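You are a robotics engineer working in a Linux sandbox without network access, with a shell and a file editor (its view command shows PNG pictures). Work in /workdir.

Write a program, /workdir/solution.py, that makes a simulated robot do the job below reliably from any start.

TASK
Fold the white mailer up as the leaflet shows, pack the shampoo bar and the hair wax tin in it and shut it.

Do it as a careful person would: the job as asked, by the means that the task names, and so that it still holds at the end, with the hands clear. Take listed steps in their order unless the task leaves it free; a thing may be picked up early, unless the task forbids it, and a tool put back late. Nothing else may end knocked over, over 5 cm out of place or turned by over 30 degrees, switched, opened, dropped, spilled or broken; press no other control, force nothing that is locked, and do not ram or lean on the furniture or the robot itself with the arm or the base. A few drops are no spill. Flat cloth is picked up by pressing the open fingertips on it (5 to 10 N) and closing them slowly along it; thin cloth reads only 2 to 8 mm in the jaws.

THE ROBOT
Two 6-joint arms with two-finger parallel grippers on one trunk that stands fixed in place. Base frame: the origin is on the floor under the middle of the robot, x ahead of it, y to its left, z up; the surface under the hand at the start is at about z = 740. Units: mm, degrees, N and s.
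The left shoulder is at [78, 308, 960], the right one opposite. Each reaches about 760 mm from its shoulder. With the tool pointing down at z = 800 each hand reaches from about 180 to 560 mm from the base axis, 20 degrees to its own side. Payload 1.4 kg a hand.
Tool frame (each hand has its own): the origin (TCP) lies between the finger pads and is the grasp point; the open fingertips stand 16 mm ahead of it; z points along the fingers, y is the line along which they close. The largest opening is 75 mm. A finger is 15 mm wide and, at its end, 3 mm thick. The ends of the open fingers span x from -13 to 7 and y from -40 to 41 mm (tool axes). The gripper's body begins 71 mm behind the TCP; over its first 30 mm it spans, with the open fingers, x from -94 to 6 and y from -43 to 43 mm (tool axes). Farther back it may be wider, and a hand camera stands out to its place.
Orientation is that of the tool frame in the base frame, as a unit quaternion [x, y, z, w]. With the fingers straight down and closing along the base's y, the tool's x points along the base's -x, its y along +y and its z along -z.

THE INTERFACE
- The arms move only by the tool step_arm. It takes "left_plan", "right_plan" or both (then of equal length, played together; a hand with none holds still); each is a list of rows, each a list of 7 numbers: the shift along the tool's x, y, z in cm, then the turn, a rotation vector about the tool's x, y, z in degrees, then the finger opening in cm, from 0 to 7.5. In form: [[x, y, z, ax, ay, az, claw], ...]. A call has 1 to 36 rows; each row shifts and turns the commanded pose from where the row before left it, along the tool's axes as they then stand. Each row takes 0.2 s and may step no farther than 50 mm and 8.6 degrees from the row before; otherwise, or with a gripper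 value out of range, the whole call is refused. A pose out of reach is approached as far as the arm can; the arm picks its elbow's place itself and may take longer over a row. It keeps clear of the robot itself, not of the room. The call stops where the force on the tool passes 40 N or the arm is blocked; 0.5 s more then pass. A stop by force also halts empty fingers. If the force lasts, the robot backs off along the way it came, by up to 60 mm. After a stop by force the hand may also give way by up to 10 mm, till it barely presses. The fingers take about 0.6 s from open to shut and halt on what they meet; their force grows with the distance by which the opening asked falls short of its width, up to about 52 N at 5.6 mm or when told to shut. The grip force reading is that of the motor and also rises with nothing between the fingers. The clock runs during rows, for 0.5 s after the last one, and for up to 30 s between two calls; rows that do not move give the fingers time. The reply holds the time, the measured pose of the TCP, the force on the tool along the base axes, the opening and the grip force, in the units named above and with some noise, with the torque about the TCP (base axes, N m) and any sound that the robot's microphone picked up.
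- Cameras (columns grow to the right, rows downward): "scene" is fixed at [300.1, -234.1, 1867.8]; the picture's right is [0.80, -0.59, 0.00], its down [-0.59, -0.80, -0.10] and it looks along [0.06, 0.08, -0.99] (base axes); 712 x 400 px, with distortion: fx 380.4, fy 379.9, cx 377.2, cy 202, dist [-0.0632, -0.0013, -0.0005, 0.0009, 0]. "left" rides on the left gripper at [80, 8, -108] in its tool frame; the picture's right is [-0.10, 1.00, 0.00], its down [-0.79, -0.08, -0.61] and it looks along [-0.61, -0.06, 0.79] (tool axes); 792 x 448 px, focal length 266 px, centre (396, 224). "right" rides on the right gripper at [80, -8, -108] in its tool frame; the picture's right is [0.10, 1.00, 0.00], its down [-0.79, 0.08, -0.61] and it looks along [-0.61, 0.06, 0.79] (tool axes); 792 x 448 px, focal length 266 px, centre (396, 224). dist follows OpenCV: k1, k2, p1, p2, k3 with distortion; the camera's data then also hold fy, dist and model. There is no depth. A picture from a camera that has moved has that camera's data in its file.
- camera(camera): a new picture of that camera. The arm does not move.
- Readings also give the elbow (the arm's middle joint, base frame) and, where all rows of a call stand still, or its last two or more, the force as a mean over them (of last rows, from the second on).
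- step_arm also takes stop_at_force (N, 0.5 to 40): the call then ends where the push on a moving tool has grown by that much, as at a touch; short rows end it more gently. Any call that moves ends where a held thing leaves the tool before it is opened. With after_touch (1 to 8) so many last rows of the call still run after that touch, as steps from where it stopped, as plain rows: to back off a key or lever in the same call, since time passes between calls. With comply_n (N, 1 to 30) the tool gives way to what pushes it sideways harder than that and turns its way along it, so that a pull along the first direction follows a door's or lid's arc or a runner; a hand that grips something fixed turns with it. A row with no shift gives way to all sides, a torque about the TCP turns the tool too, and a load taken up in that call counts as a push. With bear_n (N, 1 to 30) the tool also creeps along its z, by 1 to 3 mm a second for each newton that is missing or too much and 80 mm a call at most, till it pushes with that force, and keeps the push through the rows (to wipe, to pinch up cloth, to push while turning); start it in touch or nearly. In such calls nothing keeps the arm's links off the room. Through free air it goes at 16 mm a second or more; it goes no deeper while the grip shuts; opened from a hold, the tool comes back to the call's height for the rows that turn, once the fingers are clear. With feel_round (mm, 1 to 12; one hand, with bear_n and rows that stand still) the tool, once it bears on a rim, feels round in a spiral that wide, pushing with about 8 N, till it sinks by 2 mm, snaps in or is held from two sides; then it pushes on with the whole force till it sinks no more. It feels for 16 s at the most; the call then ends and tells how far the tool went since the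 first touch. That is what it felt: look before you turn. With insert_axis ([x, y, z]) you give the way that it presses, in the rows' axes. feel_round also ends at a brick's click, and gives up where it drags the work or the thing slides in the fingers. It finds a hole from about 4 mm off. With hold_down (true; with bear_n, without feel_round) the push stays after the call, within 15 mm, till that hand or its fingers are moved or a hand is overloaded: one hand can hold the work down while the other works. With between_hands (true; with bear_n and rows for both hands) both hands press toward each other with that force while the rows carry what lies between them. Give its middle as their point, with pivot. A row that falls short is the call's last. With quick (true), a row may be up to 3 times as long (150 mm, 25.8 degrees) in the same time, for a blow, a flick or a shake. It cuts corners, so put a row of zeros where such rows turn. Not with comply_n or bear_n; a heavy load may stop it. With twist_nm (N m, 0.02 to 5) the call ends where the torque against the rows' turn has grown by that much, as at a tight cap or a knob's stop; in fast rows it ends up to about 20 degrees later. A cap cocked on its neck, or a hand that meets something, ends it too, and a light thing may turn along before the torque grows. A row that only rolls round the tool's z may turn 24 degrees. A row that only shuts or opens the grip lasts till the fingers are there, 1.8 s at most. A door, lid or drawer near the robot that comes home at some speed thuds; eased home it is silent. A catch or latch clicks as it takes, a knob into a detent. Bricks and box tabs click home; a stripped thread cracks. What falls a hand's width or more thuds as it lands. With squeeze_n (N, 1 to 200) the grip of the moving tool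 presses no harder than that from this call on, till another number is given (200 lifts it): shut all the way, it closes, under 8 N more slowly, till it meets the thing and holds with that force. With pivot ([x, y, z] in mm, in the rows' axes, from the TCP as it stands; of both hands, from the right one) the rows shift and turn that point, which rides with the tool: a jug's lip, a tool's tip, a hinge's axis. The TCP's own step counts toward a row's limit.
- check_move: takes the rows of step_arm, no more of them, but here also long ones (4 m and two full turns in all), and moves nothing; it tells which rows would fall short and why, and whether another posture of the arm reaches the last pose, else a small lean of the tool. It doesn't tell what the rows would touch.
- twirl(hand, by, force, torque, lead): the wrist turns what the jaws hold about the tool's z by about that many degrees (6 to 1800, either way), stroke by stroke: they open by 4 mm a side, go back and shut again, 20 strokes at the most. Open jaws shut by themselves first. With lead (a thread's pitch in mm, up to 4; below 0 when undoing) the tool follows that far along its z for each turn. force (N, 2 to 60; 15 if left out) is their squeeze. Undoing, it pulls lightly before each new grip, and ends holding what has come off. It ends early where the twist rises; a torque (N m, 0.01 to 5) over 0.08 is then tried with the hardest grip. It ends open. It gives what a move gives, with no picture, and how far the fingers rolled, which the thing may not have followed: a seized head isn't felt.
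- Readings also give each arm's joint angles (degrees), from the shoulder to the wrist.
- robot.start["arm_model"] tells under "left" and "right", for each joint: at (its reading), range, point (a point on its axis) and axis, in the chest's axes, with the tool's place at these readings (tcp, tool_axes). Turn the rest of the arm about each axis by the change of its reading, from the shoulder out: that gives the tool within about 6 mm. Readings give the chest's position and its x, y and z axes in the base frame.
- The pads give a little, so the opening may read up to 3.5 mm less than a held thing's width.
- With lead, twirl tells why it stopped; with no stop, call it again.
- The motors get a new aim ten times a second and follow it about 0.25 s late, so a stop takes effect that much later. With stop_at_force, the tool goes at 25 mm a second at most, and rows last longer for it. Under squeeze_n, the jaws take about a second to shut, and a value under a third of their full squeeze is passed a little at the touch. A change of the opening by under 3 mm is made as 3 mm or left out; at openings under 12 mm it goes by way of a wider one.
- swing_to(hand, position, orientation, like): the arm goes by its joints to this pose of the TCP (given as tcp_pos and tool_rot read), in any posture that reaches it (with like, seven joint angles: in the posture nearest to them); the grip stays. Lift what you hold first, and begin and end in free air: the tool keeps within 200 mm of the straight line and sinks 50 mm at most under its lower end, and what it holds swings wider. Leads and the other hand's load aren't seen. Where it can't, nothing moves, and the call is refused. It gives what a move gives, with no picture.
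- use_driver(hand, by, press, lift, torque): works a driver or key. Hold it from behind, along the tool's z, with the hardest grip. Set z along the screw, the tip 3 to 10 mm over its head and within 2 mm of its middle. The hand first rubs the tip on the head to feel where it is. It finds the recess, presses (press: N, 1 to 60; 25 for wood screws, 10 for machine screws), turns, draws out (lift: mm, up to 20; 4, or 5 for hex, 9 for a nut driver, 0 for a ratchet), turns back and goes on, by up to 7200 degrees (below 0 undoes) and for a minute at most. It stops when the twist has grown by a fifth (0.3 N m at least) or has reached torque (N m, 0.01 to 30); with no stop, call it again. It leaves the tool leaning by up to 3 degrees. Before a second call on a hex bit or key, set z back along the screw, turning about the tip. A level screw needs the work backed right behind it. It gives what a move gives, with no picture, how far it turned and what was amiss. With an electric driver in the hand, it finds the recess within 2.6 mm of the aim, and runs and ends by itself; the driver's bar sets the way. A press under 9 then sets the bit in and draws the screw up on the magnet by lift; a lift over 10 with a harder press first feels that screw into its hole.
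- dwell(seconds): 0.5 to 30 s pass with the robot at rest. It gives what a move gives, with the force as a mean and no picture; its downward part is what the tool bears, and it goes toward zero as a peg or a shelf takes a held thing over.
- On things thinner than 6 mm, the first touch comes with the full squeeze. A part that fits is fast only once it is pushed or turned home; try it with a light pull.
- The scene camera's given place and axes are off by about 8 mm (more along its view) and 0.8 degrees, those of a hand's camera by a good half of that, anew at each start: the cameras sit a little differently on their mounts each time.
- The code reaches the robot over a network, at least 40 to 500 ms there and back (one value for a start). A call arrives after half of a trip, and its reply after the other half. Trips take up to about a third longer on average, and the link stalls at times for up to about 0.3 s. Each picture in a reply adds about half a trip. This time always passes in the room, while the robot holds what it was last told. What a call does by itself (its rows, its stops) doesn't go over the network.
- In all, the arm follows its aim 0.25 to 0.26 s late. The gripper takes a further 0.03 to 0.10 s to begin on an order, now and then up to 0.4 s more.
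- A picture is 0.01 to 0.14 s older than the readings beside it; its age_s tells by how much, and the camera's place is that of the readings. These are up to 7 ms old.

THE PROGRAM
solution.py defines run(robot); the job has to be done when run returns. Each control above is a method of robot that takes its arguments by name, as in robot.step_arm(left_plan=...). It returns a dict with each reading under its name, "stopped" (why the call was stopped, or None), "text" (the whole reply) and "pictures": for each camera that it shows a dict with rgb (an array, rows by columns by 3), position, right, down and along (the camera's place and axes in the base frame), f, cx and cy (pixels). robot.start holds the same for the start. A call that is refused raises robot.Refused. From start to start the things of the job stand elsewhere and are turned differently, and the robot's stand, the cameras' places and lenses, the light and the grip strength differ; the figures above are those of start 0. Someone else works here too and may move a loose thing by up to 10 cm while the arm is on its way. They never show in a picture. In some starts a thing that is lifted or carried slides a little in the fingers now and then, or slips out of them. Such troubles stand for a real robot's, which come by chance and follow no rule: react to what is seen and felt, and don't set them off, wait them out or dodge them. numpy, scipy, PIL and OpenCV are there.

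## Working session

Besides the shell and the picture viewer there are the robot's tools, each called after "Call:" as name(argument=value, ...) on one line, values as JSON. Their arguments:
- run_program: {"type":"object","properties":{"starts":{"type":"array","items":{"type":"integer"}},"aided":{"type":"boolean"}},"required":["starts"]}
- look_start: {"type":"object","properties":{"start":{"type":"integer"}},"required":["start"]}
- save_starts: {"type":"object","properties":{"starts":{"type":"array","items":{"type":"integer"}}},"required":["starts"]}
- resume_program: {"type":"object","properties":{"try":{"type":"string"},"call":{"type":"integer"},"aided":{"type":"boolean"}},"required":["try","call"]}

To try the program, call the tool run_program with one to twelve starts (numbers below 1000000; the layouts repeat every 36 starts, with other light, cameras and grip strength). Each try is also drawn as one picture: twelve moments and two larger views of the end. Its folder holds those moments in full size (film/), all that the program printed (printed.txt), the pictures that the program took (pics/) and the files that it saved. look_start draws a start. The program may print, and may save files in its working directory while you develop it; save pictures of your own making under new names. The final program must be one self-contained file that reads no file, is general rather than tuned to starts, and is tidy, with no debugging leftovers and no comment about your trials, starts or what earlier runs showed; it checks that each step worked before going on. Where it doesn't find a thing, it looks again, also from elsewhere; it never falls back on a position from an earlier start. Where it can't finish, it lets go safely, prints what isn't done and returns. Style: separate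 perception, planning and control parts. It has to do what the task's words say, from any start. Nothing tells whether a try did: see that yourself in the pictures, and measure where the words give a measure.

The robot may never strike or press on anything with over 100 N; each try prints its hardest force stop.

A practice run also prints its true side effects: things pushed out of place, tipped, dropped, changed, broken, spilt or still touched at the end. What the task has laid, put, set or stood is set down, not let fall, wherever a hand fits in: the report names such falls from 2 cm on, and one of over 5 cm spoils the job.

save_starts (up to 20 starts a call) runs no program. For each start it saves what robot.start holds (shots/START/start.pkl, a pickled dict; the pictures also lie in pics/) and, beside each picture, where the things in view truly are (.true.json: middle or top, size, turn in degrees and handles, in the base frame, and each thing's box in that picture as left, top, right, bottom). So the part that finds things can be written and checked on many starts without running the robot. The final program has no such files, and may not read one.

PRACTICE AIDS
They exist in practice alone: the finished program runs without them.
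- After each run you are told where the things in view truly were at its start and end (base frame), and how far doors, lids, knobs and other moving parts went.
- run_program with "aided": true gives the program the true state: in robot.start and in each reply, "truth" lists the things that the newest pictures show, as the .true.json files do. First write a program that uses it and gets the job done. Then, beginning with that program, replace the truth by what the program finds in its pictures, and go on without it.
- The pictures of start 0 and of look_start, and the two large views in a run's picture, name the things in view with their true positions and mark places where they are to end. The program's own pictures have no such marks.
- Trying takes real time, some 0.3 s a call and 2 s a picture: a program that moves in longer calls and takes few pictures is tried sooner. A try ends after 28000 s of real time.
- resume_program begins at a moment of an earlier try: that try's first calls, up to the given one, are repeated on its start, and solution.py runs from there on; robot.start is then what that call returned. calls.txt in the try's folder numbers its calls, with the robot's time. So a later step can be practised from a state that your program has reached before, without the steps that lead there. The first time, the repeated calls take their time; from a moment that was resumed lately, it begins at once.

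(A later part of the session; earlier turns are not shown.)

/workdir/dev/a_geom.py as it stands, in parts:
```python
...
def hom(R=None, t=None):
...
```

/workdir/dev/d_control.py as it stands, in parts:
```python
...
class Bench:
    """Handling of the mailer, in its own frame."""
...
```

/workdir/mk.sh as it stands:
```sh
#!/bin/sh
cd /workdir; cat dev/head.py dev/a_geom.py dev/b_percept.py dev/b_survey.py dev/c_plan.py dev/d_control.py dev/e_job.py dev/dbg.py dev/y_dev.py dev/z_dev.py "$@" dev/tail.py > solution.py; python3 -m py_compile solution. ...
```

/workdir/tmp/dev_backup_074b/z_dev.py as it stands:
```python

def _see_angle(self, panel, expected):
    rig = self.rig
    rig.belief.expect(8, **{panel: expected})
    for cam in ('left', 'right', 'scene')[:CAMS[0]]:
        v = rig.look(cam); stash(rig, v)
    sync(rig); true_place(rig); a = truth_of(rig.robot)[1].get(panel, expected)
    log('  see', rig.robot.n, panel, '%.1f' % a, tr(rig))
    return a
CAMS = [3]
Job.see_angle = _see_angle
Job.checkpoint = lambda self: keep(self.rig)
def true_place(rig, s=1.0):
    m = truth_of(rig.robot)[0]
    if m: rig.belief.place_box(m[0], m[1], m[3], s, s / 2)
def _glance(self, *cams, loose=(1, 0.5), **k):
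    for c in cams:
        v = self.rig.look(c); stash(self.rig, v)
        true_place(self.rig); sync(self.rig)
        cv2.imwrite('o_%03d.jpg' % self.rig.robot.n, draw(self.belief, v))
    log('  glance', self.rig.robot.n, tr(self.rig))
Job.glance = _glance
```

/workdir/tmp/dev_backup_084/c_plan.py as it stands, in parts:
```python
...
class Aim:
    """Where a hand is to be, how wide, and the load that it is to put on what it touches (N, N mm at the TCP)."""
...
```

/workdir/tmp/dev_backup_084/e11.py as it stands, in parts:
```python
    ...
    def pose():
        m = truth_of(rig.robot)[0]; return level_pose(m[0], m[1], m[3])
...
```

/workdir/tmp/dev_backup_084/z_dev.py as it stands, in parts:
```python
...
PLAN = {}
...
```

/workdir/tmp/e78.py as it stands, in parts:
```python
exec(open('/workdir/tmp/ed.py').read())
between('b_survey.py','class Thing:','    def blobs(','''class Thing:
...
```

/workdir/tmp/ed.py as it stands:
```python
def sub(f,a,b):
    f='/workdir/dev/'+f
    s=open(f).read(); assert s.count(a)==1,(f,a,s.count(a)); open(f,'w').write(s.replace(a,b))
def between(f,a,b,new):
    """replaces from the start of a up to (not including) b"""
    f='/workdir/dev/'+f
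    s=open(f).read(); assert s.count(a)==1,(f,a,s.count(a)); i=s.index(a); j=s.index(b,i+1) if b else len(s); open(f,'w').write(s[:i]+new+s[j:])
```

```bash
cd /workdir && sed -n '/==== .*shut the lid/,$p' runs/085_start130/log.txt | cut -c1-220; ls runs/085_start115 | grep ck_; sed -n 505,545p runs/084_start115/calls.txt | cut -c1-160
```

```text
==== 621 t1251 shut the lid
622 t1256 press_wall:1870 r[79 11 73] d[-0 3 1] F[-1 -0 -0] w5 | 
  G 623-623 press_wall:1870 r 0.81/180 0.1s B[411 -13 -96] err[-3.9 4.3 -0.3] topR=87/81 innerL=98/86 | 
624 t1258 press_wall:1870 r[80 7 72] d[1 -1 -0] F[-1 2 -1] w0 | 
625 t1262 press_wall:1871 r[88 -6 52] d[8 -14 -12] F[1 -3 22] w0 | 
  G 626-627 shut_lid:1963 ls 0.83/406 0.2s B[412 -13 -96] err[-3.3 4.1 -0.2] topR=87/81 innerL=97/86 | 
628 t1268 shut_lid:1981 l[29 38 155] d[-1 2 -1] F[-2 -4 -0] w75 | 
629 t1269 shut_lid:1981 l[30 37 156] d[0 1 -0] F[1 2 -0] w75 | 
630 t1271 follow:1392 l[30 6 160] d[0 -0 -1] F[2 8 1] w75 | lid=7
631 t1273 follow:1392 l[31 -13 157] d[1 1 3] F[-1 -4 1] w75 | lid=24
632 t1274 follow:1392 l[31 -13 157] d[1 1 3] F[-1 -2 2] w75 | 
633 t1276 follow:1392 l[30 -13 153] d[0 0 -0] F[2 10 2] w50 | lid=31
634 t1277 follow:1392 l[29 -22 139] d[-1 -2 -3] F[3 10 -0] w51 | lid=35
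635 t1278 follow:1392 l[29 -22 139] d[-1 -2 -4] F[-0 4 -0] w51 | 
636 t1280 follow:1392 l[28 -21 139] d[-1 -2 -3] F[1 1 0] w51 | 
637 t1282 follow:1392 l[30 -21 131] d[-0 -2 3] F[-1 4 2] w50 | tuck=69
638 t1283 follow:1392 l[30 -21 130] d[-0 -3 2] F[-1 -3 3] w50 | 
639 t1284 follow:1392 l[29 -18 115] d[-1 -1 1] F[0 2 3] w50 | tuck=86 lid=43
640 t1286 follow:1392 l[29 -18 101] d[-1 -4 -0] F[-2 -4 4] w51 | tuck=96 lid=51
641 t1287 follow:1392 l[28 -17 100] d[-2 -3 -1] F[-0 -2 2] w51 | 
642 t1289 follow:1392 l[28 -15 91] d[-2 -5 -2] F[0 2 5] w50 | tuck=106 lid=58
643 t1290 follow:1392 l[28 -15 90] d[-2 -5 -3] F[-2 -2 5] w50 | 
644 t1291 follow:1392 l[28 -15 90] d[-1 -5 -3] F[-1 -3 4] w50 | 
645 t1292 follow:1392 l[28 -17 81] d[-2 -3 -4] F[-1 -1 4] w50 | lid=66
646 t1294 follow:1392 l[28 -17 81] d[-2 -3 -4] F[-2 -1 3] w50 | 
647 t1295 follow:1392 l[28 -16 81] d[-2 -3 -4] F[-1 -1 3] w50 | box[416 -17 741 -96 0] tuck=109
648 t1296 follow:1392 l[28 -18 72] d[-2 -3 -4] F[-2 -7 3] w50 | tin[416 15 752 -6 0] lid=74
649 t1298 follow:1392 l[28 -18 73] d[-2 -2 -4] F[0 -3 -2] w50 | 
650 t1299 follow:1392 l[28 -18 73] d[-2 -2 -4] F[-1 -3 0] w50 | 
651 t1300 follow:1392 l[27 -34 77] d[-2 -2 -3] F[1 3 1] w50 | tuck=103
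652 t1302 follow:1392 l[27 -35 77] d[-2 -2 -3] F[0 3 1] w50 | 
653 t1303 follow:1392 l[28 -35 77] d[-2 -2 -3] F[0 2 1] w50 | 
654 t1305 follow:1392 l[28 -43 80] d[-1 4 2] F[1 3 0] w50 | 
655 t1306 follow:1392 l[29 -44 80] d[-1 4 2] F[-0 3 1] w50 | 
656 t1307 follow:1392 l[29 -44 80] d[-1 3 2] F[0 3 2] w50 | 
657 t1309 follow:1392 l[31 -54 64] d[2 -2 -2] F[-0 0 3] w50 | tuck=94 lid=85
658 t1310 shut_lid:1985 l[30 -56 54] d[1 -3 -2] F[-2 -2 6] w50 | tuck=88 lid=92
659 t1312 shut_lid:1986 l[28 -56 52] d[-2 -4 -4] F[1 -1 8] w50 | 
661 t1323 let_go:1365 l[30 -54 68] d[0 -1 1] F[-0 -1 -2] w50 | 
662 t1325 let_go:1366 l[-26 -69 96] d[-1 -0 1] F[2 2 0] w50 | 
663 t1329 let_go:1365 r[79 7 76] d[-1 -1 -0] F[-2 2 -3] w0 | 
664 t1331 let_go:1366 r[109 -28 117] d[-0 -1 1] F[-2 1 -1] w0 | 
665 t1335 shut_lid:1990 l[-343 -119 180] d[-1 1 0] F[2 -3 -2] w74 r[334 -47 178] d[0 -1 -2] F[0 -3 -0] w75 | 
  G 666-668 shut_lid:1992 slr 0.86/579 0.3s B[413 -13 -96] topR=87/81 innerL=97/86 | 
DONE 1334.7 B[413 -13 -96] topR=87/81 innerL=97/86
topR=81 outerR=90 innerR=98 wingR=89 topL=94 outerL=90 innerL=86 wingL=90 lid=92 front=89 tuck=88 back=91
ck_0.pkl
ck_108.pkl
ck_147.pkl
ck_185.pkl
ck_200.pkl
ck_21.pkl
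ck_276.pkl
ck_348.pkl
ck_375.pkl
ck_40.pkl
ck_407.pkl
ck_62.pkl
505 879.7 s step_arm
506 880.7 s step_arm
507 881.9 s step_arm
508 882.8 s step_arm
509 883.8 s step_arm
510 885.0 s step_arm
511 885.9 s step_arm
512 886.9 s step_arm
513 888.5 s step_arm
514 889.6 s step_arm
515 893.2 s step_arm
516 894.5 s step_arm
517 895.6 s step_arm
518 897.0 s step_arm
519 898.0 s step_arm
520 899.4 s step_arm
521 900.3 s step_arm
522 901.3 s step_arm
523 902.3 s step_arm
524 903.6 s step_arm
525 912.2 s dwell
526 914.4 s step_arm
527 916.0 s step_arm
528 920.0 s step_arm
529 921.5 s step_arm
530 925.0 s step_arm
531 925.0 s camera
532 925.2 s camera
533 925.3 s camera
534 926.5 s step_arm
535 927.5 s step_arm
536 928.6 s step_arm
537 929.6 s step_arm
538 930.6 s step_arm
539 931.5 s step_arm
540 932.7 s step_arm
541 933.7 s step_arm
542 933.7 s camera
543 933.9 s camera
544 934.0 s camera
545 937.1 s step_arm
```

```bash
cd /workdir && python3 - <<'E'
exec(open('/workdir/tmp/ed.py').read())
sub('z_dev.py',"""    if res:
""","""    if int(start) in PLAN.get('botch', []):
        _follow = Bench.follow; count = [0]
        def botched(self, hand, *aims, **k):
            count[0] += 1
            if count[0] in (2, 3, 4): aims = [Aim(a.pose @ hom(t=[0, np.sign((a.pose[:3, 1] @ -Y)) * 11, 0]), a.opening + 22, a.load * 0.6) for a in aims]
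            return _follow(self, hand, *aims, **k)
        Bench.follow = botched
    if res:
""")
E
echo '{"troubles": 4, "minutes": 70, "botch": [140, 141]}' > tmp/plan.json; ./mk.sh
```

```text
(no output)
```

Call:
run_program(starts=[115,122,136,138,140,141,142,143,144], aided=true)

```text
start 115: the program ran to its end; ended at 1041 s after 594 calls; force stops 1, the hardest at 40 N; side effects: none; picture: runs/086_start115/film.png
truly, at the start (base frame, mm): white mailer middle [458.0, -86.0, 741.0], turned -103.0 degrees; shampoo bar middle [485.0, 300.0, 750.0], turned -66.0 degrees; white mailer inside top [462.0, -87.0, 743.0], turned -103.0 degrees; hair wax tin middle [530.0, -364.0, 749.0], turned 44.0 degrees; white mailer left front ear middle [403.0, 32.0, 741.0], turned to -0.0 degrees (shut 90.0, open 0.0); white mailer left wall top middle [492.0, 58.0, 741.0], turned to -0.0 degrees (shut 90.0, open 0.0); white mailer front wall middle [378.0, -67.0, 741.0], turned to 0.0 degrees (shut 90.0, open 0.0); white mailer left outer wall middle [484.0, 25.0, 741.0], turned to -0.0 degrees (shut 90.0, open 0.0); white mailer left inner wall middle [499.0, 90.0, 741.0], turned to -0.0 degrees (shut 90.0, open 0.0); white mailer left back ear middle [560.0, -5.0, 741.0], turned to 0.0 degrees (shut 90.0, open 0.0); white mailer right front ear middle [356.0, -167.0, 741.0], turned to -0.0 degrees (shut 90.0, open 0.0); white mailer back wall middle [538.0, -105.0, 741.0], turned to -0.0 degrees (shut 90.0, open 0.0); white mailer right outer wall middle [431.0, -197.0, 741.0], turned to -0.0 degrees (shut 90.0, open 0.0); white mailer right inner wall middle [416.0, -262.0, 741.0], turned to -0.0 degrees (shut 90.0, open 0.0); white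 mailer left lid wing middle [637.0, -32.0, 741.0], turned to 0.0 degrees (shut 90.0, open 0.0); white mailer right wall top middle [424.0, -230.0, 741.0], turned to -0.0 degrees (shut 90.0, open 0.0)
truly, at the end (base frame, mm): white mailer left wall top middle [412.0, 83.0, 802.0], turned to 93.9 degrees (shut 90.0, open 0.0); white mailer right wall top middle [415.0, -77.0, 802.0], turned to 94.4 degrees (shut 90.0, open 0.0); white mailer left outer wall middle [412.0, 87.0, 772.0], turned to 89.6 degrees (shut 90.0, open 0.0); white mailer right outer wall middle [415.0, -80.0, 772.0], turned to 89.6 degrees (shut 90.0, open 0.0); white mailer left inner wall middle [412.0, 79.0, 772.0], turned to 85.4 degrees (shut 90.0, open 0.0); white mailer right inner wall middle [415.0, -73.0, 772.0], turned to 84.9 degrees (shut 90.0, open 0.0); white mailer left lid wing middle [414.0, 75.0, 778.0], turned to 89.0 degrees (shut 90.0, open 0.0); white mailer right lid wing middle [416.0, -69.0, 778.0], turned to 89.0 degrees (shut 90.0, open 0.0); white mailer lid middle [414.0, 3.0, 800.0], turned to 91.4 degrees (shut 90.0, open 0.0); white mailer front wall middle [362.0, 2.0, 772.0], turned to 89.3 degrees (shut 90.0, open 0.0); white mailer back wall middle [464.0, 4.0, 772.0], turned to 91.1 degrees (shut 90.0, open 0.0)
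truly, parts that move: white mailer left front ear turns from 90 (shut) to 0 (open) degrees: -0 at the start, -5 to 165.8 on the way, 89.7 at the end; white mailer left wall top turns from 90 (shut) to 0 (open) degrees: -0 at the start, -0 to 98.1 on the way, 93.9 at the end; white mailer front wall turns from 90 (shut) to 0 (open) degrees: 0 at the start, 0 to 137.2 on the way, 89.3 at the end; white mailer left outer wall turns from 90 (shut) to 0 (open) degrees: -0 at the start, -0 to 90.5 on the way, 89.6 at the end; white mailer left inner wall turns from 90 (shut) to 0 (open) degrees: -0 at the start, -0 to 109.7 on the way, 85.4 at the end; white mailer left back ear turns from 90 (shut) to 0 (open) degrees: 0 at the start, -20.3 to 165.3 on the way, 89.6 at the end; white mailer right front ear turns from 90 (shut) to 0 (open) degrees: -0 at the start, -5 to 166.8 on the way, 89.8 at the end; white mailer back wall turns from 90 (shut) to 0 (open) degrees: -0 at the start, -0 to 143.7 on the way, 91.1 at the end
Trouble when trying to fold the left wall: stopped in row 10 (right hand): the force on the tool passed its limit at 40 N (the readings are from after the stop); the commanded pose is now the measured one.

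start 122: the program ran to its end; ended at 914 s after 517 calls; force stops 0; side effects: none; picture: runs/086_start122/film.png
truly, at the start (base frame, mm): white mailer middle [451.0, 14.0, 741.0], turned -135.0 degrees; shampoo bar middle [478.0, 245.0, 750.0], turned -77.0 degrees; white mailer inside top [453.0, 11.0, 743.0], turned -135.0 degrees; hair wax tin middle [357.0, -276.0, 749.0], turned 55.0 degrees; white mailer right inner wall middle [323.0, -114.0, 741.0], turned to -0.0 degrees (shut 90.0, open 0.0); white mailer right wall top middle [346.0, -90.0, 741.0], turned to -0.0 degrees (shut 90.0, open 0.0); white mailer right outer wall middle [370.0, -67.0, 741.0], turned to -0.0 degrees (shut 90.0, open 0.0); white mailer right back ear middle [435.0, -115.0, 741.0], turned to 0.0 degrees (shut 90.0, open 0.0); white mailer right front ear middle [321.0, -1.0, 741.0], turned to -0.0 degrees (shut 90.0, open 0.0); white mailer right lid wing middle [499.0, -168.0, 741.0], turned to 0.0 degrees (shut 90.0, open 0.0); white mailer back wall middle [509.0, -44.0, 741.0], turned to -0.0 degrees (shut 90.0, open 0.0); white mailer front wall middle [393.0, 72.0, 741.0], turned to 0.0 degrees (shut 90.0, open 0.0); white mailer lid middle [565.0, -101.0, 741.0], turned to -0.0 degrees (shut 90.0, open 0.0); white mailer left back ear middle [580.0, 29.0, 741.0], turned to 0.0 degrees (shut 90.0, open 0.0); white mailer left front ear middle [466.0, 143.0, 741.0], turned to -0.0 degrees (shut 90.0, open 0.0); white mailer left outer wall middle [531.0, 95.0, 741.0], turned to -0.0 degrees (shut 90.0, open 0.0)
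truly, at the end (base frame, mm): white mailer left wall top middle [418.0, 78.0, 802.0], turned to 93.9 degrees (shut 90.0, open 0.0); white mailer right wall top middle [419.0, -82.0, 802.0], turned to 94.0 degrees (shut 90.0, open 0.0); white mailer left outer wall middle [418.0, 81.0, 772.0], turned to 89.6 degrees (shut 90.0, open 0.0); white mailer right outer wall middle [419.0, -86.0, 772.0], turned to 89.6 degrees (shut 90.0, open 0.0); white mailer left inner wall middle [418.0, 74.0, 772.0], turned to 85.4 degrees (shut 90.0, open 0.0); white mailer left lid wing middle [420.0, 70.0, 778.0], turned to 89.0 degrees (shut 90.0, open 0.0); white mailer right inner wall middle [419.0, -78.0, 772.0], turned to 85.3 degrees (shut 90.0, open 0.0); white mailer right lid wing middle [420.0, -74.0, 778.0], turned to 89.0 degrees (shut 90.0, open 0.0); white mailer lid middle [419.0, -2.0, 800.0], turned to 91.5 degrees (shut 90.0, open 0.0); white mailer front wall middle [367.0, -2.0, 772.0], turned to 89.3 degrees (shut 90.0, open 0.0); white mailer back wall middle [469.0, -2.0, 772.0], turned to 91.1 degrees (shut 90.0, open 0.0)
truly, parts that move: white mailer right inner wall turns from 90 (shut) to 0 (open) degrees: -0 at the start, -0 to 112.7 on the way, 85.3 at the end; white mailer right wall top turns from 90 (shut) to 0 (open) degrees: -0 at the start, -0 to 98.8 on the way, 94 at the end; white mailer right outer wall turns from 90 (shut) to 0 (open) degrees: -0 at the start, -0 to 90.5 on the way, 89.6 at the end; white mailer right back ear turns from 90 (shut) to 0 (open) degrees: 0 at the start, -19.1 to 172 on the way, 90 at the end; white mailer right front ear turns from 90 (shut) to 0 (open) degrees: -0 at the start, -4.4 to 167.3 on the way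, 90 at the end; white mailer right lid wing turns from 90 (shut) to 0 (open) degrees: 0 at the start, -0.8 to 147.9 on the way, 89 at the end; white mailer back wall turns from 90 (shut) to 0 (open) degrees: -0 at the start, -0 to 143.3 on the way, 91.1 at the end; white mailer front wall turns from 90 (shut) to 0 (open) degrees: 0 at the start, 0 to 136.9 on the way, 89.3 at the end

start 136: the program ran to its end; ended at 1106 s after 548 calls; force stops 0; side effects: none; picture: runs/086_start136/film.png
truly, at the start (base frame, mm): white mailer middle [467.0, -164.0, 741.0], turned -137.0 degrees; shampoo bar middle [556.0, 131.0, 750.0], turned -52.0 degrees; white mailer inside top [470.0, -167.0, 743.0], turned -137.0 degrees; hair wax tin middle [411.0, -398.0, 749.0], turned -79.0 degrees; white mailer right wall top middle [359.0, -265.0, 741.0], turned to -0.0 degrees (shut 90.0, open 0.0); white mailer right inner wall middle [335.0, -288.0, 741.0], turned to -0.0 degrees (shut 90.0, open 0.0); white mailer right front ear middle [337.0, -176.0, 741.0], turned to -0.0 degrees (shut 90.0, open 0.0); white mailer right outer wall middle [384.0, -242.0, 741.0], turned to -0.0 degrees (shut 90.0, open 0.0); white mailer right back ear middle [447.0, -293.0, 741.0], turned to 0.0 degrees (shut 90.0, open 0.0); white mailer front wall middle [411.0, -105.0, 741.0], turned to 0.0 degrees (shut 90.0, open 0.0); white mailer back wall middle [523.0, -224.0, 741.0], turned to -0.0 degrees (shut 90.0, open 0.0); white mailer right lid wing middle [509.0, -347.0, 741.0], turned to 0.0 degrees (shut 90.0, open 0.0); white mailer left front ear middle [487.0, -35.0, 741.0], turned to -0.0 degrees (shut 90.0, open 0.0); white mailer lid middle [578.0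, -283.0, 741.0], turned to -0.0 degrees (shut 90.0, open 0.0); white mailer left outer wall middle [550.0, -86.0, 741.0], turned to -0.0 degrees (shut 90.0, open 0.0); white mailer left back ear middle [597.0, -153.0, 741.0], turned to 0.0 degrees (shut 90.0, open 0.0)
truly, at the end (base frame, mm): white mailer right wall top middle [423.0, -82.0, 802.0], turned to 94.1 degrees (shut 90.0, open 0.0); white mailer left wall top middle [423.0, 79.0, 802.0], turned to 93.9 degrees (shut 90.0, open 0.0); white mailer right outer wall middle [423.0, -85.0, 772.0], turned to 89.6 degrees (shut 90.0, open 0.0); white mailer left outer wall middle [423.0, 82.0, 772.0], turned to 89.6 degrees (shut 90.0, open 0.0); white mailer right inner wall middle [423.0, -78.0, 772.0], turned to 85.2 degrees (shut 90.0, open 0.0); white mailer right lid wing middle [424.0, -73.0, 778.0], turned to 91.5 degrees (shut 90.0, open 0.0); white mailer left inner wall middle [423.0, 75.0, 772.0], turned to 85.4 degrees (shut 90.0, open 0.0); white mailer left lid wing middle [425.0, 71.0, 778.0], turned to 89.0 degrees (shut 90.0, open 0.0); white mailer lid middle [423.0, -2.0, 800.0], turned to 91.4 degrees (shut 90.0, open 0.0); white mailer front wall middle [371.0, -1.0, 772.0], turned to 89.3 degrees (shut 90.0, open 0.0); white mailer back wall middle [474.0, -2.0, 772.0], turned to 91.1 degrees (shut 90.0, open 0.0)
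truly, parts that move: white mailer right wall top turns from 90 (shut) to 0 (open) degrees: -0 at the start, -0 to 98.5 on the way, 94.1 at the end; white mailer right inner wall turns from 90 (shut) to 0 (open) degrees: -0 at the start, -0 to 112.3 on the way, 85.2 at the end; white mailer right front ear turns from 90 (shut) to 0 (open) degrees: -0 at the start, -7.9 to 162.3 on the way, 89.9 at the end; white mailer right outer wall turns from 90 (shut) to 0 (open) degrees: -0 at the start, -0 to 90.5 on the way, 89.6 at the end; white mailer right back ear turns from 90 (shut) to 0 (open) degrees: 0 at the start, -22.8 to 170.2 on the way, 90.2 at the end; white mailer front wall turns from 90 (shut) to 0 (open) degrees: 0 at the start, -0.1 to 138.6 on the way, 89.3 at the end; white mailer back wall turns from 90 (shut) to 0 (open) degrees: -0 at the start, -0 to 144.6 on the way, 91.1 at the end; white mailer right lid wing turns from 90 (shut) to 0 (open) degrees: 0 at the start, -0.1 to 154.4 on the way, 91.5 at the end

start 138: the program ran to its end; ended at 1159 s after 534 calls; force stops 0; side effects: none; picture: runs/086_start138/film.png
truly, at the start (base frame, mm): white mailer middle [441.0, -21.0, 741.0], turned 136.0 degrees; shampoo bar middle [308.0, 391.0, 750.0], turned -159.0 degrees; white mailer inside top [438.0, -24.0, 743.0], turned 136.0 degrees; hair wax tin middle [443.0, -283.0, 749.0], turned 4.0 degrees; white mailer lid middle [327.0, -137.0, 741.0], turned to -0.0 degrees (shut 90.0, open 0.0); white mailer right lid wing middle [260.0, -72.0, 741.0], turned to 0.0 degrees (shut 90.0, open 0.0); white mailer back wall middle [383.0, -80.0, 741.0], turned to -0.0 degrees (shut 90.0, open 0.0); white mailer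 right back ear middle [311.0, -7.0, 741.0], turned to 0.0 degrees (shut 90.0, open 0.0); white mailer tuck flap middle [274.0, -192.0, 741.0], turned to -0.0 degrees (shut 90.0, open 0.0); white mailer left lid wing middle [395.0, -203.0, 741.0], turned to 0.0 degrees (shut 90.0, open 0.0); white mailer left back ear middle [458.0, -150.0, 741.0], turned to 0.0 degrees (shut 90.0, open 0.0); white mailer right outer wall middle [359.0, 59.0, 741.0], turned to -0.0 degrees (shut 90.0, open 0.0); white mailer right wall top middle [334.0, 82.0, 741.0], turned to -0.0 degrees (shut 90.0, open 0.0); white mailer left outer wall middle [522.0, -100.0, 741.0], turned to -0.0 degrees (shut 90.0, open 0.0); white mailer right inner wall middle [311.0, 105.0, 741.0], turned to -0.0 degrees (shut 90.0, open 0.0); white mailer front wall middle [497.0, 38.0, 741.0], turned to 0.0 degrees (shut 90.0, open 0.0)
truly, at the end (base frame, mm): white mailer left wall top middle [421.0, 84.0, 802.0], turned to 93.9 degrees (shut 90.0, open 0.0); white mailer right wall top middle [424.0, -76.0, 802.0], turned to 94.1 degrees (shut 90.0, open 0.0); white mailer left outer wall middle [420.0, 87.0, 772.0], turned to 89.6 degrees (shut 90.0, open 0.0); white mailer right outer wall middle [424.0, -80.0, 772.0], turned to 89.6 degrees (shut 90.0, open 0.0); white mailer left inner wall middle [421.0, 80.0, 772.0], turned to 85.4 degrees (shut 90.0, open 0.0); white mailer right inner wall middle [424.0, -72.0, 772.0], turned to 85.2 degrees (shut 90.0, open 0.0); white mailer left lid wing middle [422.0, 76.0, 778.0], turned to 89.0 degrees (shut 90.0, open 0.0); white mailer right lid wing middle [425.0, -68.0, 778.0], turned to 89.5 degrees (shut 90.0, open 0.0); white mailer lid middle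 [423.0, 4.0, 800.0], turned to 91.5 degrees (shut 90.0, open 0.0); white mailer front wall middle [370.0, 3.0, 772.0], turned to 89.3 degrees (shut 90.0, open 0.0); white mailer back wall middle [473.0, 5.0, 772.0], turned to 91.1 degrees (shut 90.0, open 0.0)
truly, parts that move: white mailer lid turns from 90 (shut) to 0 (open) degrees: -0 at the start, -21.1 to 91.5 on the way, 91.5 at the end; white mailer right lid wing turns from 90 (shut) to 0 (open) degrees: 0 at the start, -0.7 to 151 on the way, 89.5 at the end; white mailer back wall turns from 90 (shut) to 0 (open) degrees: -0 at the start, -0 to 144.1 on the way, 91.1 at the end; white mailer right back ear turns from 90 (shut) to 0 (open) degrees: 0 at the start, -21.3 to 168.7 on the way, 89.5 at the end; white mailer tuck flap turns from 90 (shut) to 0 (open) degrees: -0 at the start, -1.2 to 115.4 on the way, 88.1 at the end; white mailer left lid wing turns from 90 (shut) to 0 (open) degrees: 0 at the start, -1.8 to 149.3 on the way, 89 at the end; white mailer left back ear turns from 90 (shut) to 0 (open) degrees: 0 at the start, -21.3 to 166.7 on the way, 89.7 at the end; white mailer right outer wall turns from 90 (shut) to 0 (open) degrees: -0 at the start, -0 to 90.4 on the way, 89.6 at the end

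start 140: the program ran to its end; ended at 759 s after 429 calls; force stops 1, the hardest at 40 N; side effects: order box front is still touched; order box flap is still touched; picture: runs/086_start140/film.png
truly, at the start (base frame, mm): white mailer middle [401.0, 131.0, 741.0], turned -74.0 degrees; shampoo bar middle [530.0, 534.0, 750.0], turned -167.0 degrees; white mailer inside top [405.0, 132.0, 743.0], turned -74.0 degrees; hair wax tin middle [529.0, -151.0, 749.0], turned 48.0 degrees; white mailer left inner wall middle [352.0, 305.0, 741.0], turned to -0.0 degrees (shut 90.0, open 0.0); white mailer left wall top middle [361.0, 274.0, 741.0], turned to -0.0 degrees (shut 90.0, open 0.0); white mailer left front ear middle [296.0, 208.0, 741.0], turned to -0.0 degrees (shut 90.0, open 0.0); white mailer left outer wall middle [370.0, 241.0, 741.0], turned to -0.0 degrees (shut 90.0, open 0.0); white mailer left back ear middle [451.0, 252.0, 741.0], turned to 0.0 degrees (shut 90.0, open 0.0); white mailer right inner wall middle [450.0, -43.0, 741.0], turned to -0.0 degrees (shut 90.0, open 0.0)
truly, at the end (base frame, mm): white mailer middle [429.0, 4.0, 743.0], turned -92.0 degrees; shampoo bar middle [530.0, 534.0, 750.0], turned -167.0 degrees; white mailer inside top [433.0, 4.0, 745.0], turned -92.0 degrees; hair wax tin middle [482.0, -462.0, 749.0], turned 47.0 degrees; white mailer front wall middle [377.0, 6.0, 774.0], turned to 88.2 degrees (shut 90.0, open 0.0); white mailer left inner wall middle [433.0, 80.0, 773.0], turned to 85.4 degrees (shut 90.0, open 0.0); white mailer left wall top middle [433.0, 85.0, 803.0], turned to 93.9 degrees (shut 90.0, open 0.0); white mailer left outer wall middle [433.0, 88.0, 773.0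], turned to 89.5 degrees (shut 90.0, open 0.0); white mailer left back ear middle [463.0, 83.0, 772.0], turned to 89.4 degrees (shut 90.0, open 0.0); white mailer back wall middle [482.0, 2.0, 774.0], turned to 87.8 degrees (shut 90.0, open 0.0); white mailer left lid wing middle [478.0, 98.0, 852.0], turned to 0.3 degrees (shut 90.0, open 0.0); white mailer lid middle [474.0, 3.0, 853.0], turned to 13.9 degrees (shut 90.0, open 0.0); white mailer right front ear middle [396.0, -74.0, 775.0], turned to 90.4 degrees (shut 90.0, open 0.0); white mailer right back ear middle [456.0, -77.0, 774.0], turned to 90.3 degrees (shut 90.0, open 0.0); white mailer tuck flap middle [458.0, 5.0, 928.0], turned to 1.4 degrees (shut 90.0, open 0.0); white mailer right outer wall middle [424.0, -110.0, 745.0], turned to 0.2 degrees (shut 90.0, open 0.0)
truly, parts that move: white mailer left inner wall turns from 90 (shut) to 0 (open) degrees: -0 at the start, -0 to 113 on the way, 85.4 at the end; white mailer left wall top turns from 90 (shut) to 0 (open) degrees: -0 at the start, -0 to 94.1 on the way, 93.9 at the end; white mailer left front ear turns from 90 (shut) to 0 (open) degrees: -0 at the start, -21 to 165.3 on the way, 89.9 at the end; white mailer left outer wall turns from 90 (shut) to 0 (open) degrees: -0 at the start, -0 to 90.5 on the way, 89.5 at the end; white mailer left back ear turns from 90 (shut) to 0 (open) degrees: 0 at the start, -13.9 to 172 on the way, 89.4 at the end; white mailer right inner wall turns from 90 (shut) to 0 (open) degrees: -0 at the start, -0 to 2.8 on the way, 1 at the end; white mailer left lid wing turns from 90 (shut) to 0 (open) degrees: 0 at the start, 0 to 1.3 on the way, 0.3 at the end; white mailer front wall turns from 90 (shut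) to 0 (open) degrees: 0 at the start, 0 to 144 on the way, 88.2 at the end
Trouble when trying to fold the left wall: stopped in row 19 (left hand): the force on the tool passed its limit at 40 N (the readings are from after the stop); the commanded pose is now the measured one.
Trouble when trying to fold the right wall: stopped in row 16 (left hand): the arm was blocked; the commanded pose is now the measured one.
Trouble when trying to fold the right wall: stopped in row 16 (left hand): the arm was blocked; the commanded pose is now the measured one.
Trouble when trying to fold the right wall: stopped in row 16 (left hand): the arm was blocked; the commanded pose is now the measured one.
Trouble when trying to fold the right wall: stopped in row 16 (left hand): the arm was blocked; the commanded pose is now the measured one.

start 141: the program ran to its end; ended at 954 s after 534 calls; force stops 0; side effects: none; picture: runs/086_start141/film.png
truly, at the start (base frame, mm): white mailer middle [375.0, 95.0, 741.0], turned 150.0 degrees; shampoo bar middle [346.0, 289.0, 750.0], turned 132.0 degrees; white mailer inside top [373.0, 91.0, 743.0], turned 150.0 degrees; hair wax tin middle [345.0, -296.0, 749.0], turned 8.0 degrees; white mailer right front ear middle [327.0, 216.0, 741.0], turned to -0.0 degrees (shut 90.0, open 0.0); white mailer left lid wing middle [374.0, -93.0, 741.0], turned to 0.0 degrees (shut 90.0, open 0.0); white mailer lid middle [293.0, -45.0, 741.0], turned to -0.0 degrees (shut 90.0, open 0.0); white mailer tuck flap middle [254.0, -112.0, 741.0], turned to -0.0 degrees (shut 90.0, open 0.0); white mailer right outer wall middle [277.0, 152.0, 741.0], turned to -0.0 degrees (shut 90.0, open 0.0); white mailer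 right wall top middle [247.0, 170.0, 741.0], turned to -0.0 degrees (shut 90.0, open 0.0); white mailer back wall middle [333.0, 24.0, 741.0], turned to -0.0 degrees (shut 90.0, open 0.0); white mailer left back ear middle [423.0, -27.0, 741.0], turned to 0.0 degrees (shut 90.0, open 0.0); white mailer right inner wall middle [219.0, 186.0, 741.0], turned to -0.0 degrees (shut 90.0, open 0.0); white mailer front wall middle [416.0, 165.0, 741.0], turned to 0.0 degrees (shut 90.0, open 0.0); white mailer right lid wing middle [211.0, 2.0, 741.0], turned to 0.0 degrees (shut 90.0, open 0.0); white mailer right back ear middle [246.0, 77.0, 741.0], turned to 0.0 degrees (shut 90.0, open 0.0)
truly, at the end (base frame, mm): shampoo bar middle [422.0, -17.0, 753.0], turned 179.0 degrees; hair wax tin middle [416.0, 43.0, 752.0], turned 68.0 degrees; white mailer left wall top middle [424.0, 89.0, 802.0], turned to 94.6 degrees (shut 90.0, open 0.0); white mailer left lid wing middle [420.0, 82.0, 812.0], turned to 88.2 degrees (shut 90.0, open 0.0); white mailer right wall top middle [421.0, -71.0, 802.0], turned to 94.9 degrees (shut 90.0, open 0.0); white mailer right lid wing middle [418.0, -63.0, 812.0], turned to 89.4 degrees (shut 90.0, open 0.0); white mailer left outer wall middle [424.0, 93.0, 772.0], turned to 89.6 degrees (shut 90.0, open 0.0); white mailer right outer wall middle [421.0, -74.0, 772.0], turned to 89.6 degrees (shut 90.0, open 0.0); white mailer left inner wall middle [424.0, 86.0, 772.0], turned to 84.8 degrees (shut 90.0, open 0.0); white mailer right inner wall middle [421.0, -67.0, 772.0], turned to 84.4 degrees (shut 90.0, open 0.0); white mailer tuck flap middle [365.0, 10.0, 868.0], turned to 11.5 degrees (shut 90.0, open 0.0); white mailer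 lid middle [431.0, 9.0, 830.0], turned to 55.7 degrees (shut 90.0, open 0.0); white mailer front wall middle [371.0, 10.0, 772.0], turned to 89.9 degrees (shut 90.0, open 0.0)
truly, parts that move: white mailer right front ear turns from 90 (shut) to 0 (open) degrees: -0 at the start, -5.8 to 165 on the way, 89.4 at the end; white mailer left lid wing turns from 90 (shut) to 0 (open) degrees: 0 at the start, -1.7 to 142.6 on the way, 88.2 at the end; white mailer lid turns from 90 (shut) to 0 (open) degrees: -0 at the start, -23.2 to 88.8 on the way, 55.7 at the end; white mailer tuck flap turns from 90 (shut) to 0 (open) degrees: -0 at the start, -9.5 to 103.8 on the way, 11.5 at the end; white mailer right outer wall turns from 90 (shut) to 0 (open) degrees: -0 at the start, -0 to 90.5 on the way, 89.6 at the end; white mailer right wall top turns from 90 (shut) to 0 (open) degrees: -0 at the start, -0 to 98.8 on the way, 94.9 at the end; white mailer back wall turns from 90 (shut) to 0 (open) degrees: -0 at the start, -0 to 143.8 on the way, 90.8 at the end; white mailer left back ear turns from 90 (shut) to 0 (open) degrees: 0 at the start, -20.7 to 164.3 on the way, 89.4 at the end

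start 142: the program ran to its end; ended at 1015 s after 555 calls; force stops 1, the hardest at 40 N; side effects: none; picture: runs/086_start142/film.png
truly, at the start (base frame, mm): white mailer middle [372.0, -113.0, 741.0], turned -85.0 degrees; shampoo bar middle [443.0, 149.0, 750.0], turned 130.0 degrees; white mailer inside top [376.0, -113.0, 743.0], turned -85.0 degrees; hair wax tin middle [492.0, -302.0, 749.0], turned 14.0 degrees; white mailer right inner wall middle [387.0, -293.0, 741.0], turned to -0.0 degrees (shut 90.0, open 0.0); white mailer right wall top middle [384.0, -260.0, 741.0], turned to -0.0 degrees (shut 90.0, open 0.0); white mailer left inner wall middle [358.0, 67.0, 741.0], turned to -0.0 degrees (shut 90.0, open 0.0); white mailer right front ear middle [300.0, -222.0, 741.0], turned to -0.0 degrees (shut 90.0, open 0.0); white mailer right outer wall middle [382.0, -227.0, 741.0], turned to -0.0 degrees (shut 90.0, open 0.0); white mailer left wall top middle [360.0, 34.0, 741.0], turned to -0.0 degrees (shut 90.0, open 0.0)
truly, at the end (base frame, mm): white mailer right wall top middle [414.0, -87.0, 802.0], turned to 94.1 degrees (shut 90.0, open 0.0); white mailer left wall top middle [415.0, 73.0, 802.0], turned to 93.9 degrees (shut 90.0, open 0.0); white mailer right outer wall middle [414.0, -91.0, 772.0], turned to 89.6 degrees (shut 90.0, open 0.0); white mailer left outer wall middle [415.0, 77.0, 772.0], turned to 89.6 degrees (shut 90.0, open 0.0); white mailer right inner wall middle [414.0, -83.0, 772.0], turned to 85.2 degrees (shut 90.0, open 0.0); white mailer right lid wing middle [415.0, -79.0, 778.0], turned to 89.0 degrees (shut 90.0, open 0.0); white mailer left inner wall middle [415.0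, 69.0, 772.0], turned to 85.4 degrees (shut 90.0, open 0.0); white mailer left lid wing middle [416.0, 65.0, 778.0], turned to 89.0 degrees (shut 90.0, open 0.0); white mailer lid middle [414.0, -7.0, 800.0], turned to 91.5 degrees (shut 90.0, open 0.0); white mailer front wall middle [362.0, -7.0, 772.0], turned to 89.3 degrees (shut 90.0, open 0.0); white mailer back wall middle [465.0, -7.0, 772.0], turned to 91.1 degrees (shut 90.0, open 0.0)
truly, parts that move: white mailer right inner wall turns from 90 (shut) to 0 (open) degrees: -0 at the start, -0 to 109.5 on the way, 85.2 at the end; white mailer right wall top turns from 90 (shut) to 0 (open) degrees: -0 at the start, -0 to 98.8 on the way, 94.1 at the end; white mailer left inner wall turns from 90 (shut) to 0 (open) degrees: -0 at the start, -0 to 113.9 on the way, 85.4 at the end; white mailer right front ear turns from 90 (shut) to 0 (open) degrees: -0 at the start, -12.2 to 167.8 on the way, 90 at the end; white mailer right outer wall turns from 90 (shut) to 0 (open) degrees: -0 at the start, -0 to 90.4 on the way, 89.6 at the end; white mailer left wall top turns from 90 (shut) to 0 (open) degrees: -0 at the start, -0 to 96.2 on the way, 93.9 at the end; white mailer right back ear turns from 90 (shut) to 0 (open) degrees: 0 at the start, -20.4 to 172 on the way, 90.1 at the end; white mailer front wall turns from 90 (shut) to 0 (open) degrees: 0 at the start, 0 to 140.7 on the way, 89.3 at the end
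Trouble when trying to slide the blank into place: stopped in row 30 (left hand): the force on the tool passed its limit at 40 N (the readings are from after the stop); the commanded pose is now the measured one.

start 143: the program ran to its end; ended at 930 s after 528 calls; force stops 0; side effects: none; picture: runs/086_start143/film.png
truly, at the start (base frame, mm): white mailer middle [317.0, -71.0, 741.0], turned -89.0 degrees; shampoo bar middle [358.0, 288.0, 750.0], turned 164.0 degrees; white mailer inside top [321.0, -71.0, 743.0], turned -89.0 degrees; hair wax tin middle [292.0, -452.0, 749.0], turned 54.0 degrees; white mailer left front ear middle [234.0, 30.0, 741.0], turned to -0.0 degrees (shut 90.0, open 0.0); white mailer left outer wall middle [314.0, 43.0, 741.0], turned to -0.0 degrees (shut 90.0, open 0.0); white mailer left wall top middle [313.0, 77.0, 741.0], turned to -0.0 degrees (shut 90.0, open 0.0); white mailer left inner wall middle [312.0, 110.0, 741.0], turned to -0.0 degrees (shut 90.0, open 0.0); white mailer right wall top middle [321.0, -219.0, 741.0], turned to -0.0 degrees (shut 90.0, open 0.0); white mailer right inner wall middle [322.0, -252.0, 741.0], turned to -0.0 degrees (shut 90.0, open 0.0); white mailer right outer wall middle [320.0, -185.0, 741.0], turned to -0.0 degrees (shut 90.0, open 0.0); white mailer front wall middle [235.0, -73.0, 741.0], turned to 0.0 degrees (shut 90.0, open 0.0); white mailer left back ear middle [395.0, 34.0, 741.0], turned to 0.0 degrees (shut 90.0, open 0.0); white mailer right front ear middle [239.0, -175.0, 741.0], turned to -0.0 degrees (shut 90.0, open 0.0); white mailer right back ear middle [400.0, -171.0, 741.0], turned to 0.0 degrees (shut 90.0, open 0.0); white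 mailer back wall middle [399.0, -69.0, 741.0], turned to -0.0 degrees (shut 90.0, open 0.0)
truly, at the end (base frame, mm): white mailer right wall top middle [411.0, -81.0, 802.0], turned to 94.0 degrees (shut 90.0, open 0.0); white mailer left wall top middle [408.0, 80.0, 802.0], turned to 93.9 degrees (shut 90.0, open 0.0); white mailer right outer wall middle [411.0, -84.0, 772.0], turned to 89.6 degrees (shut 90.0, open 0.0); white mailer left outer wall middle [408.0, 83.0, 772.0], turned to 89.6 degrees (shut 90.0, open 0.0); white mailer right inner wall middle [411.0, -77.0, 772.0], turned to 85.3 degrees (shut 90.0, open 0.0); white mailer right lid wing middle [412.0, -73.0, 778.0], turned to 89.0 degrees (shut 90.0, open 0.0); white mailer left inner wall middle [408.0, 76.0, 772.0], turned to 85.4 degrees (shut 90.0, open 0.0); white mailer left lid wing middle [410.0, 72.0, 778.0], turned to 89.0 degrees (shut 90.0, open 0.0); white mailer lid middle [410.0, 0.0, 800.0], turned to 91.5 degrees (shut 90.0, open 0.0); white mailer front wall middle [358.0, -1.0, 772.0], turned to 89.3 degrees (shut 90.0, open 0.0); white mailer back wall middle [461.0, 0.0, 772.0], turned to 91.1 degrees (shut 90.0, open 0.0)
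truly, parts that move: white mailer left front ear turns from 90 (shut) to 0 (open) degrees: -0 at the start, -17.4 to 162.9 on the way, 89.4 at the end; white mailer left outer wall turns from 90 (shut) to 0 (open) degrees: -0 at the start, -0 to 90.5 on the way, 89.6 at the end; white mailer left wall top turns from 90 (shut) to 0 (open) degrees: -0 at the start, -0 to 98.2 on the way, 93.9 at the end; white mailer left inner wall turns from 90 (shut) to 0 (open) degrees: -0 at the start, -0 to 112.5 on the way, 85.4 at the end; white mailer right wall top turns from 90 (shut) to 0 (open) degrees: -0 at the start, -0.1 to 98.8 on the way, 94 at the end; white mailer right inner wall turns from 90 (shut) to 0 (open) degrees: -0 at the start, -0 to 107.9 on the way, 85.3 at the end; white mailer right outer wall turns from 90 (shut) to 0 (open) degrees: -0 at the start, -0 to 90.5 on the way, 89.6 at the end; white mailer front wall turns from 90 (shut) to 0 (open) degrees: 0 at the start, 0 to 142.6 on the way, 89.3 at the end

start 144: the program ran to its end; ended at 1068 s after 513 calls; force stops 0; side effects: none; picture: runs/086_start144/film.png
truly, at the start (base frame, mm): white mailer middle [480.0, -58.0, 741.0], turned 180.0 degrees; shampoo bar middle [527.0, 154.0, 750.0], turned -16.0 degrees; white mailer inside top [480.0, -62.0, 743.0], turned 180.0 degrees; hair wax tin middle [380.0, -459.0, 749.0], turned 34.0 degrees; white mailer right lid wing middle [385.0, -220.0, 741.0], turned to 0.0 degrees (shut 90.0, open 0.0); white mailer right back ear middle [377.0, -138.0, 741.0], turned to 0.0 degrees (shut 90.0, open 0.0); white mailer lid middle [479.0, -220.0, 741.0], turned to -0.0 degrees (shut 90.0, open 0.0); white mailer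 tuck flap middle [479.0, -297.0, 741.0], turned to -0.0 degrees (shut 90.0, open 0.0); white mailer back wall middle [480.0, -140.0, 741.0], turned to -0.0 degrees (shut 90.0, open 0.0); white mailer right outer wall middle [366.0, -58.0, 741.0], turned to -0.0 degrees (shut 90.0, open 0.0); white mailer right wall top middle [332.0, -57.0, 741.0], turned to -0.0 degrees (shut 90.0, open 0.0); white mailer right inner wall middle [299.0, -57.0, 741.0], turned to -0.0 degrees (shut 90.0, open 0.0); white mailer left lid wing middle [574.0, -221.0, 741.0], turned to 0.0 degrees (shut 90.0, open 0.0); white mailer left back ear middle [582.0, -139.0, 741.0], turned to 0.0 degrees (shut 90.0, open 0.0); white mailer right front ear middle [378.0, 23.0, 741.0], turned to -0.0 degrees (shut 90.0, open 0.0); white mailer front wall middle [480.0, 24.0, 741.0], turned to 0.0 degrees (shut 90.0, open 0.0)
truly, at the end (base frame, mm): white mailer left wall top middle [411.0, 82.0, 802.0], turned to 93.8 degrees (shut 90.0, open 0.0); white mailer right wall top middle [412.0, -78.0, 802.0], turned to 94.0 degrees (shut 90.0, open 0.0); white mailer left outer wall middle [411.0, 85.0, 772.0], turned to 89.6 degrees (shut 90.0, open 0.0); white mailer right outer wall middle [412.0, -82.0, 772.0], turned to 89.6 degrees (shut 90.0, open 0.0); white mailer left inner wall middle [411.0, 78.0, 772.0], turned to 85.5 degrees (shut 90.0, open 0.0); white mailer left lid wing middle [412.0, 74.0, 778.0], turned to 89.3 degrees (shut 90.0, open 0.0); white mailer right inner wall middle [412.0, -74.0, 772.0], turned to 85.3 degrees (shut 90.0, open 0.0); white mailer right lid wing middle [414.0, -70.0, 778.0], turned to 89.5 degrees (shut 90.0, open 0.0); white mailer lid middle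 [412.0, 2.0, 800.0], turned to 91.5 degrees (shut 90.0, open 0.0); white mailer front wall middle [360.0, 1.0, 772.0], turned to 89.3 degrees (shut 90.0, open 0.0); white mailer tuck flap middle [363.0, 1.0, 771.0], turned to 88.1 degrees (shut 90.0, open 0.0); white mailer back wall middle [462.0, 2.0, 772.0], turned to 91.1 degrees (shut 90.0, open 0.0)
truly, parts that move: white mailer right lid wing turns from 90 (shut) to 0 (open) degrees: 0 at the start, -0.1 to 151.2 on the way, 89.5 at the end; white mailer right back ear turns from 90 (shut) to 0 (open) degrees: 0 at the start, -23.7 to 168.4 on the way, 89.5 at the end; white mailer lid turns from 90 (shut) to 0 (open) degrees: -0 at the start, -22.1 to 91.5 on the way, 91.5 at the end; white mailer tuck flap turns from 90 (shut) to 0 (open) degrees: -0 at the start, -0.9 to 119.9 on the way, 88.1 at the end; white mailer back wall turns from 90 (shut) to 0 (open) degrees: -0 at the start, -0 to 144.9 on the way, 91.1 at the end; white mailer right outer wall turns from 90 (shut) to 0 (open) degrees: -0 at the start, -0 to 90.5 on the way, 89.6 at the end; white mailer right wall top turns from 90 (shut) to 0 (open) degrees: -0 at the start, -0 to 98.6 on the way, 94 at the end; white mailer right inner wall turns from 90 (shut) to 0 (open) degrees: -0 at the start, -0 to 112.8 on the way, 85.3 at the end
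```

```bash
cd /workdir && grep -n "====\|####\|!!" runs/086_start140/log.txt | cut -c1-200; echo; sed -n '/==== .*fold the left wall/,/==== .*fold the right wall/p' runs/086_start140/log.txt | cut -c1-200 | grep -n -B22 -A22 "!! STOP" | head -80
```

```text
1:==== 0 t0 survey the table
17:==== 21 t24 make room on the left
20:==== 23 t26 make room on the right
40:==== 46 t56 slide the blank into place
77:==== 91 t129 raise the back wall
110:==== 127 t203 raise the front wall
144:==== 166 t274 turn the mailer
156:==== 179 t297 fold the left wall
183:   !! STOP stopped in row 19 (left hand): the force on the tool passed its limit at 40 N (the readings are from after the stop); the commanded pose is now the measured one
185:#### TROUBLE 211 Trouble('stopped in row 19 (left hand): the force on the tool passed its limit at 40 N (the readings are from after the stop); the commanded pose is now the measured one')
260:==== 294 t526 fold the right wall
300:   !! STOP stopped in row 16 (left hand): the arm was blocked; the commanded pose is now the measured one
302:#### TROUBLE 340 Trouble('stopped in row 16 (left hand): the arm was blocked; the commanded pose is now the measured one')
341:   !! STOP stopped in row 16 (left hand): the arm was blocked; the commanded pose is now the measured one
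343:#### TROUBLE 383 Trouble('stopped in row 16 (left hand): the arm was blocked; the commanded pose is now the measured one')
367:   !! STOP stopped in row 16 (left hand): the arm was blocked; the commanded pose is now the measured one
369:#### TROUBLE 409 Trouble('stopped in row 16 (left hand): the arm was blocked; the commanded pose is now the measured one')
387:   !! STOP stopped in row 16 (left hand): the arm was blocked; the commanded pose is now the measured one
389:#### TROUBLE 429 Trouble('stopped in row 16 (left hand): the arm was blocked; the commanded pose is now the measured one')

6-184 t307 take_front:1779 r[43 -54 33] d[-1 2 1] F[0 2 0] w3 | box[427 -8 742 -91 0]
7-185 t311 take_front:1780 r[46 -50 32] d[2 1 -1] F[0 -1 22] w3 | box[425 -7 742 -90 0] front=90
8-  G 186-187 fold_side:1897 ls 0.95/338 0.2s B[418 -1 -90] err[-7.4 5.9 0.3]  | 
9-188 t315 fold_ear:1791 l[-127 66 16] d[1 -2 3] F[-0 -2 2] w0 | 
10-  G 189-189 fold_ear:1791 l 0.89/167 0.1s B[419 -3 -90] err[-6.2 4.4 -0.1]  | 
11-190 t316 fold_ear:1791 l[-128 67 12] d[-0 -1 -1] F[0 -3 1] w0 | 
12-191 t318 fold_ear:1792 l[-108 68 6] d[-1 -1 -2] F[-1 -1 1] w0 | 
13-192 t318 fold_ear:1792 l[-108 69 7] d[-0 1 -1] F[-0 1 1] w0 | 
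14-193 t321 fold_ear:1793 l[-97 40 15] d[-4 12 1] F[-3 5 -5] w0 | beL=33 back=85
15-194 t324 bend:1394 l[-76 57 12] d[-20 18 -0] F[-7 -1 2] w0 | box[426 -9 742 -92 0] beL=60
16-196 t334 fold_ear:1796 l[-86 45 21] d[-8 20 6] F[0 2 -5] w0 | box[424 -7 742 -90 0] beL=43 back=88
17-197 t336 fold_ear:1798 l[-138 24 25] d[-0 -1 0] F[0 1 -2] w0 | beL=34
18-  G 198-199 fold_ear:1799 ls 0.93/207 1.7s B[416 -1 -89] err[-6.8 6.3 0.7]  | 
19-200 t340 fold_ear:1791 l[-132 50 18] d[-1 1 2] F[-0 1 1] w0 | back=84
20-  G 201-201 fold_ear:1791 l 0.90/159 0.1s B[417 -2 -89] err[-6.4 5.0 0.5]  | 
21-202 t341 fold_ear:1791 l[-131 48 14] d[0 -1 -2] F[-0 -1 1] w0 | 
22-203 t343 fold_ear:1792 l[-113 49 9] d[-1 1 -1] F[-0 -6 4] w0 | 
23-204 t345 fold_ear:1793 l[-92 27 11] d[0 0 -0] F[-3 0 2] w0 | beL=70
24-205 t348 bend:1394 l[-55 43 13] d[-1 3 2] F[-3 -2 3] w0 | beL=172 back=66
25-207 t358 fold_ear:1796 l[-78 26 14] d[0 3 3] F[1 -1 -4] w0 | beL=103
26-208 t360 fold_ear:1798 l[-138 21 21] d[0 -3 -0] F[0 -1 -2] w0 | 
27-  G 209-210 fold_ear:1799 ls 0.87/418 0.2s B[418 -1 -89] err[-6.4 6.4 0.6]  | 
28:   !! STOP stopped in row 19 (left hand): the force on the tool passed its limit at 40 N (the readings are from after the stop); the commanded pose is now the measured one
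29-211 t365 fold_ear:1791 l[-131 -64 39] d[-5 7 16] F[-1 2 -1] w3 | 
30-#### TROUBLE 211 Trouble('stopped in row 19 (left hand): the force on the tool passed its limit at 40 N (the readings are from after the stop); the commanded pose is now the measured one')
31-212 t366 withdraw:1334 l[-131 -63 38] d[-0 0 -0] F[-0 -0 2] w2 | 
32-213 t367 withdraw:1334 l[-130 -64 39] d[1 -0 0] F[-0 2 1] w19 | feL=-6
33-214 t368 withdraw:1334 l[-172 -70 80] d[1 -1 -1] F[1 -0 -1] w19 | 
34-215 t370 withdraw:1334 l[-176 -69 168] d[-0 -1 -1] F[-2 -3 -4] w19 | 
35-216 t373 withdraw:1334 l[-183 -70 242] d[-0 -1 -3] F[-2 -2 -2] w19 | 
36-217 t374 withdraw:1337 l[-340 -82 252] d[1 2 -3] F[-1 -6 -4] w75 | 
37-218 t376 withdraw:1337 l[-341 -84 182] d[-0 0 2] F[0 0 0] w75 | 
38-219 t377 withdraw:1334 r[43 -51 34] d[1 -0 0] F[0 0 1] w3 | 
39-220 t378 withdraw:1334 r[44 -52 33] d[2 -0 -0] F[0 -0 0] w18 | front=86
40-221 t380 withdraw:1334 r[73 -52 85] d[2 -1 -1] F[-0 1 -1] w18 | 
41-222 t382 withdraw:1334 r[72 -52 171] d[-0 -1 -3] F[0 -0 -1] w18 | 
42-223 t384 withdraw:1334 r[76 -52 245] d[-0 -1 -0] F[-1 3 1] w18 | 
43-224 t386 withdraw:1337 r[336 -94 258] d[-2 -3 3] F[-1 -2 -2] w75 | 
44-225 t388 withdraw:1337 r[339 -90 180] d[1 1 0] F[-0 0 1] w75 | 
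45-  G 226-228 attempt:2074 slr 0.97/784 0.3s B[419 -2 -90] err[-6.1 5.6 0.9] beL=106/102 | 
46-229 t392 take_front:1777 r[62 -57 69] d[-0 1 1] F[-1 1 1] w30 | 
47-  G 230-230 take_front:1777 r 0.85/150 0.1s B[418 -2 -90] err[-7.4 6.3 0.9]  | 
48-231 t394 take_front:1777 r[63 -58 66] d[0 -1 -2] F[0 2 -0] w30 | 
49-232 t395 take_front:1778 r[46 -53 34] d[2 1 1] F[2 -2 1] w30 | 
50-233 t396 take_front:1778 r[44 -53 32] d[0 1 -1] F[2 -1 0] w30 | 
```

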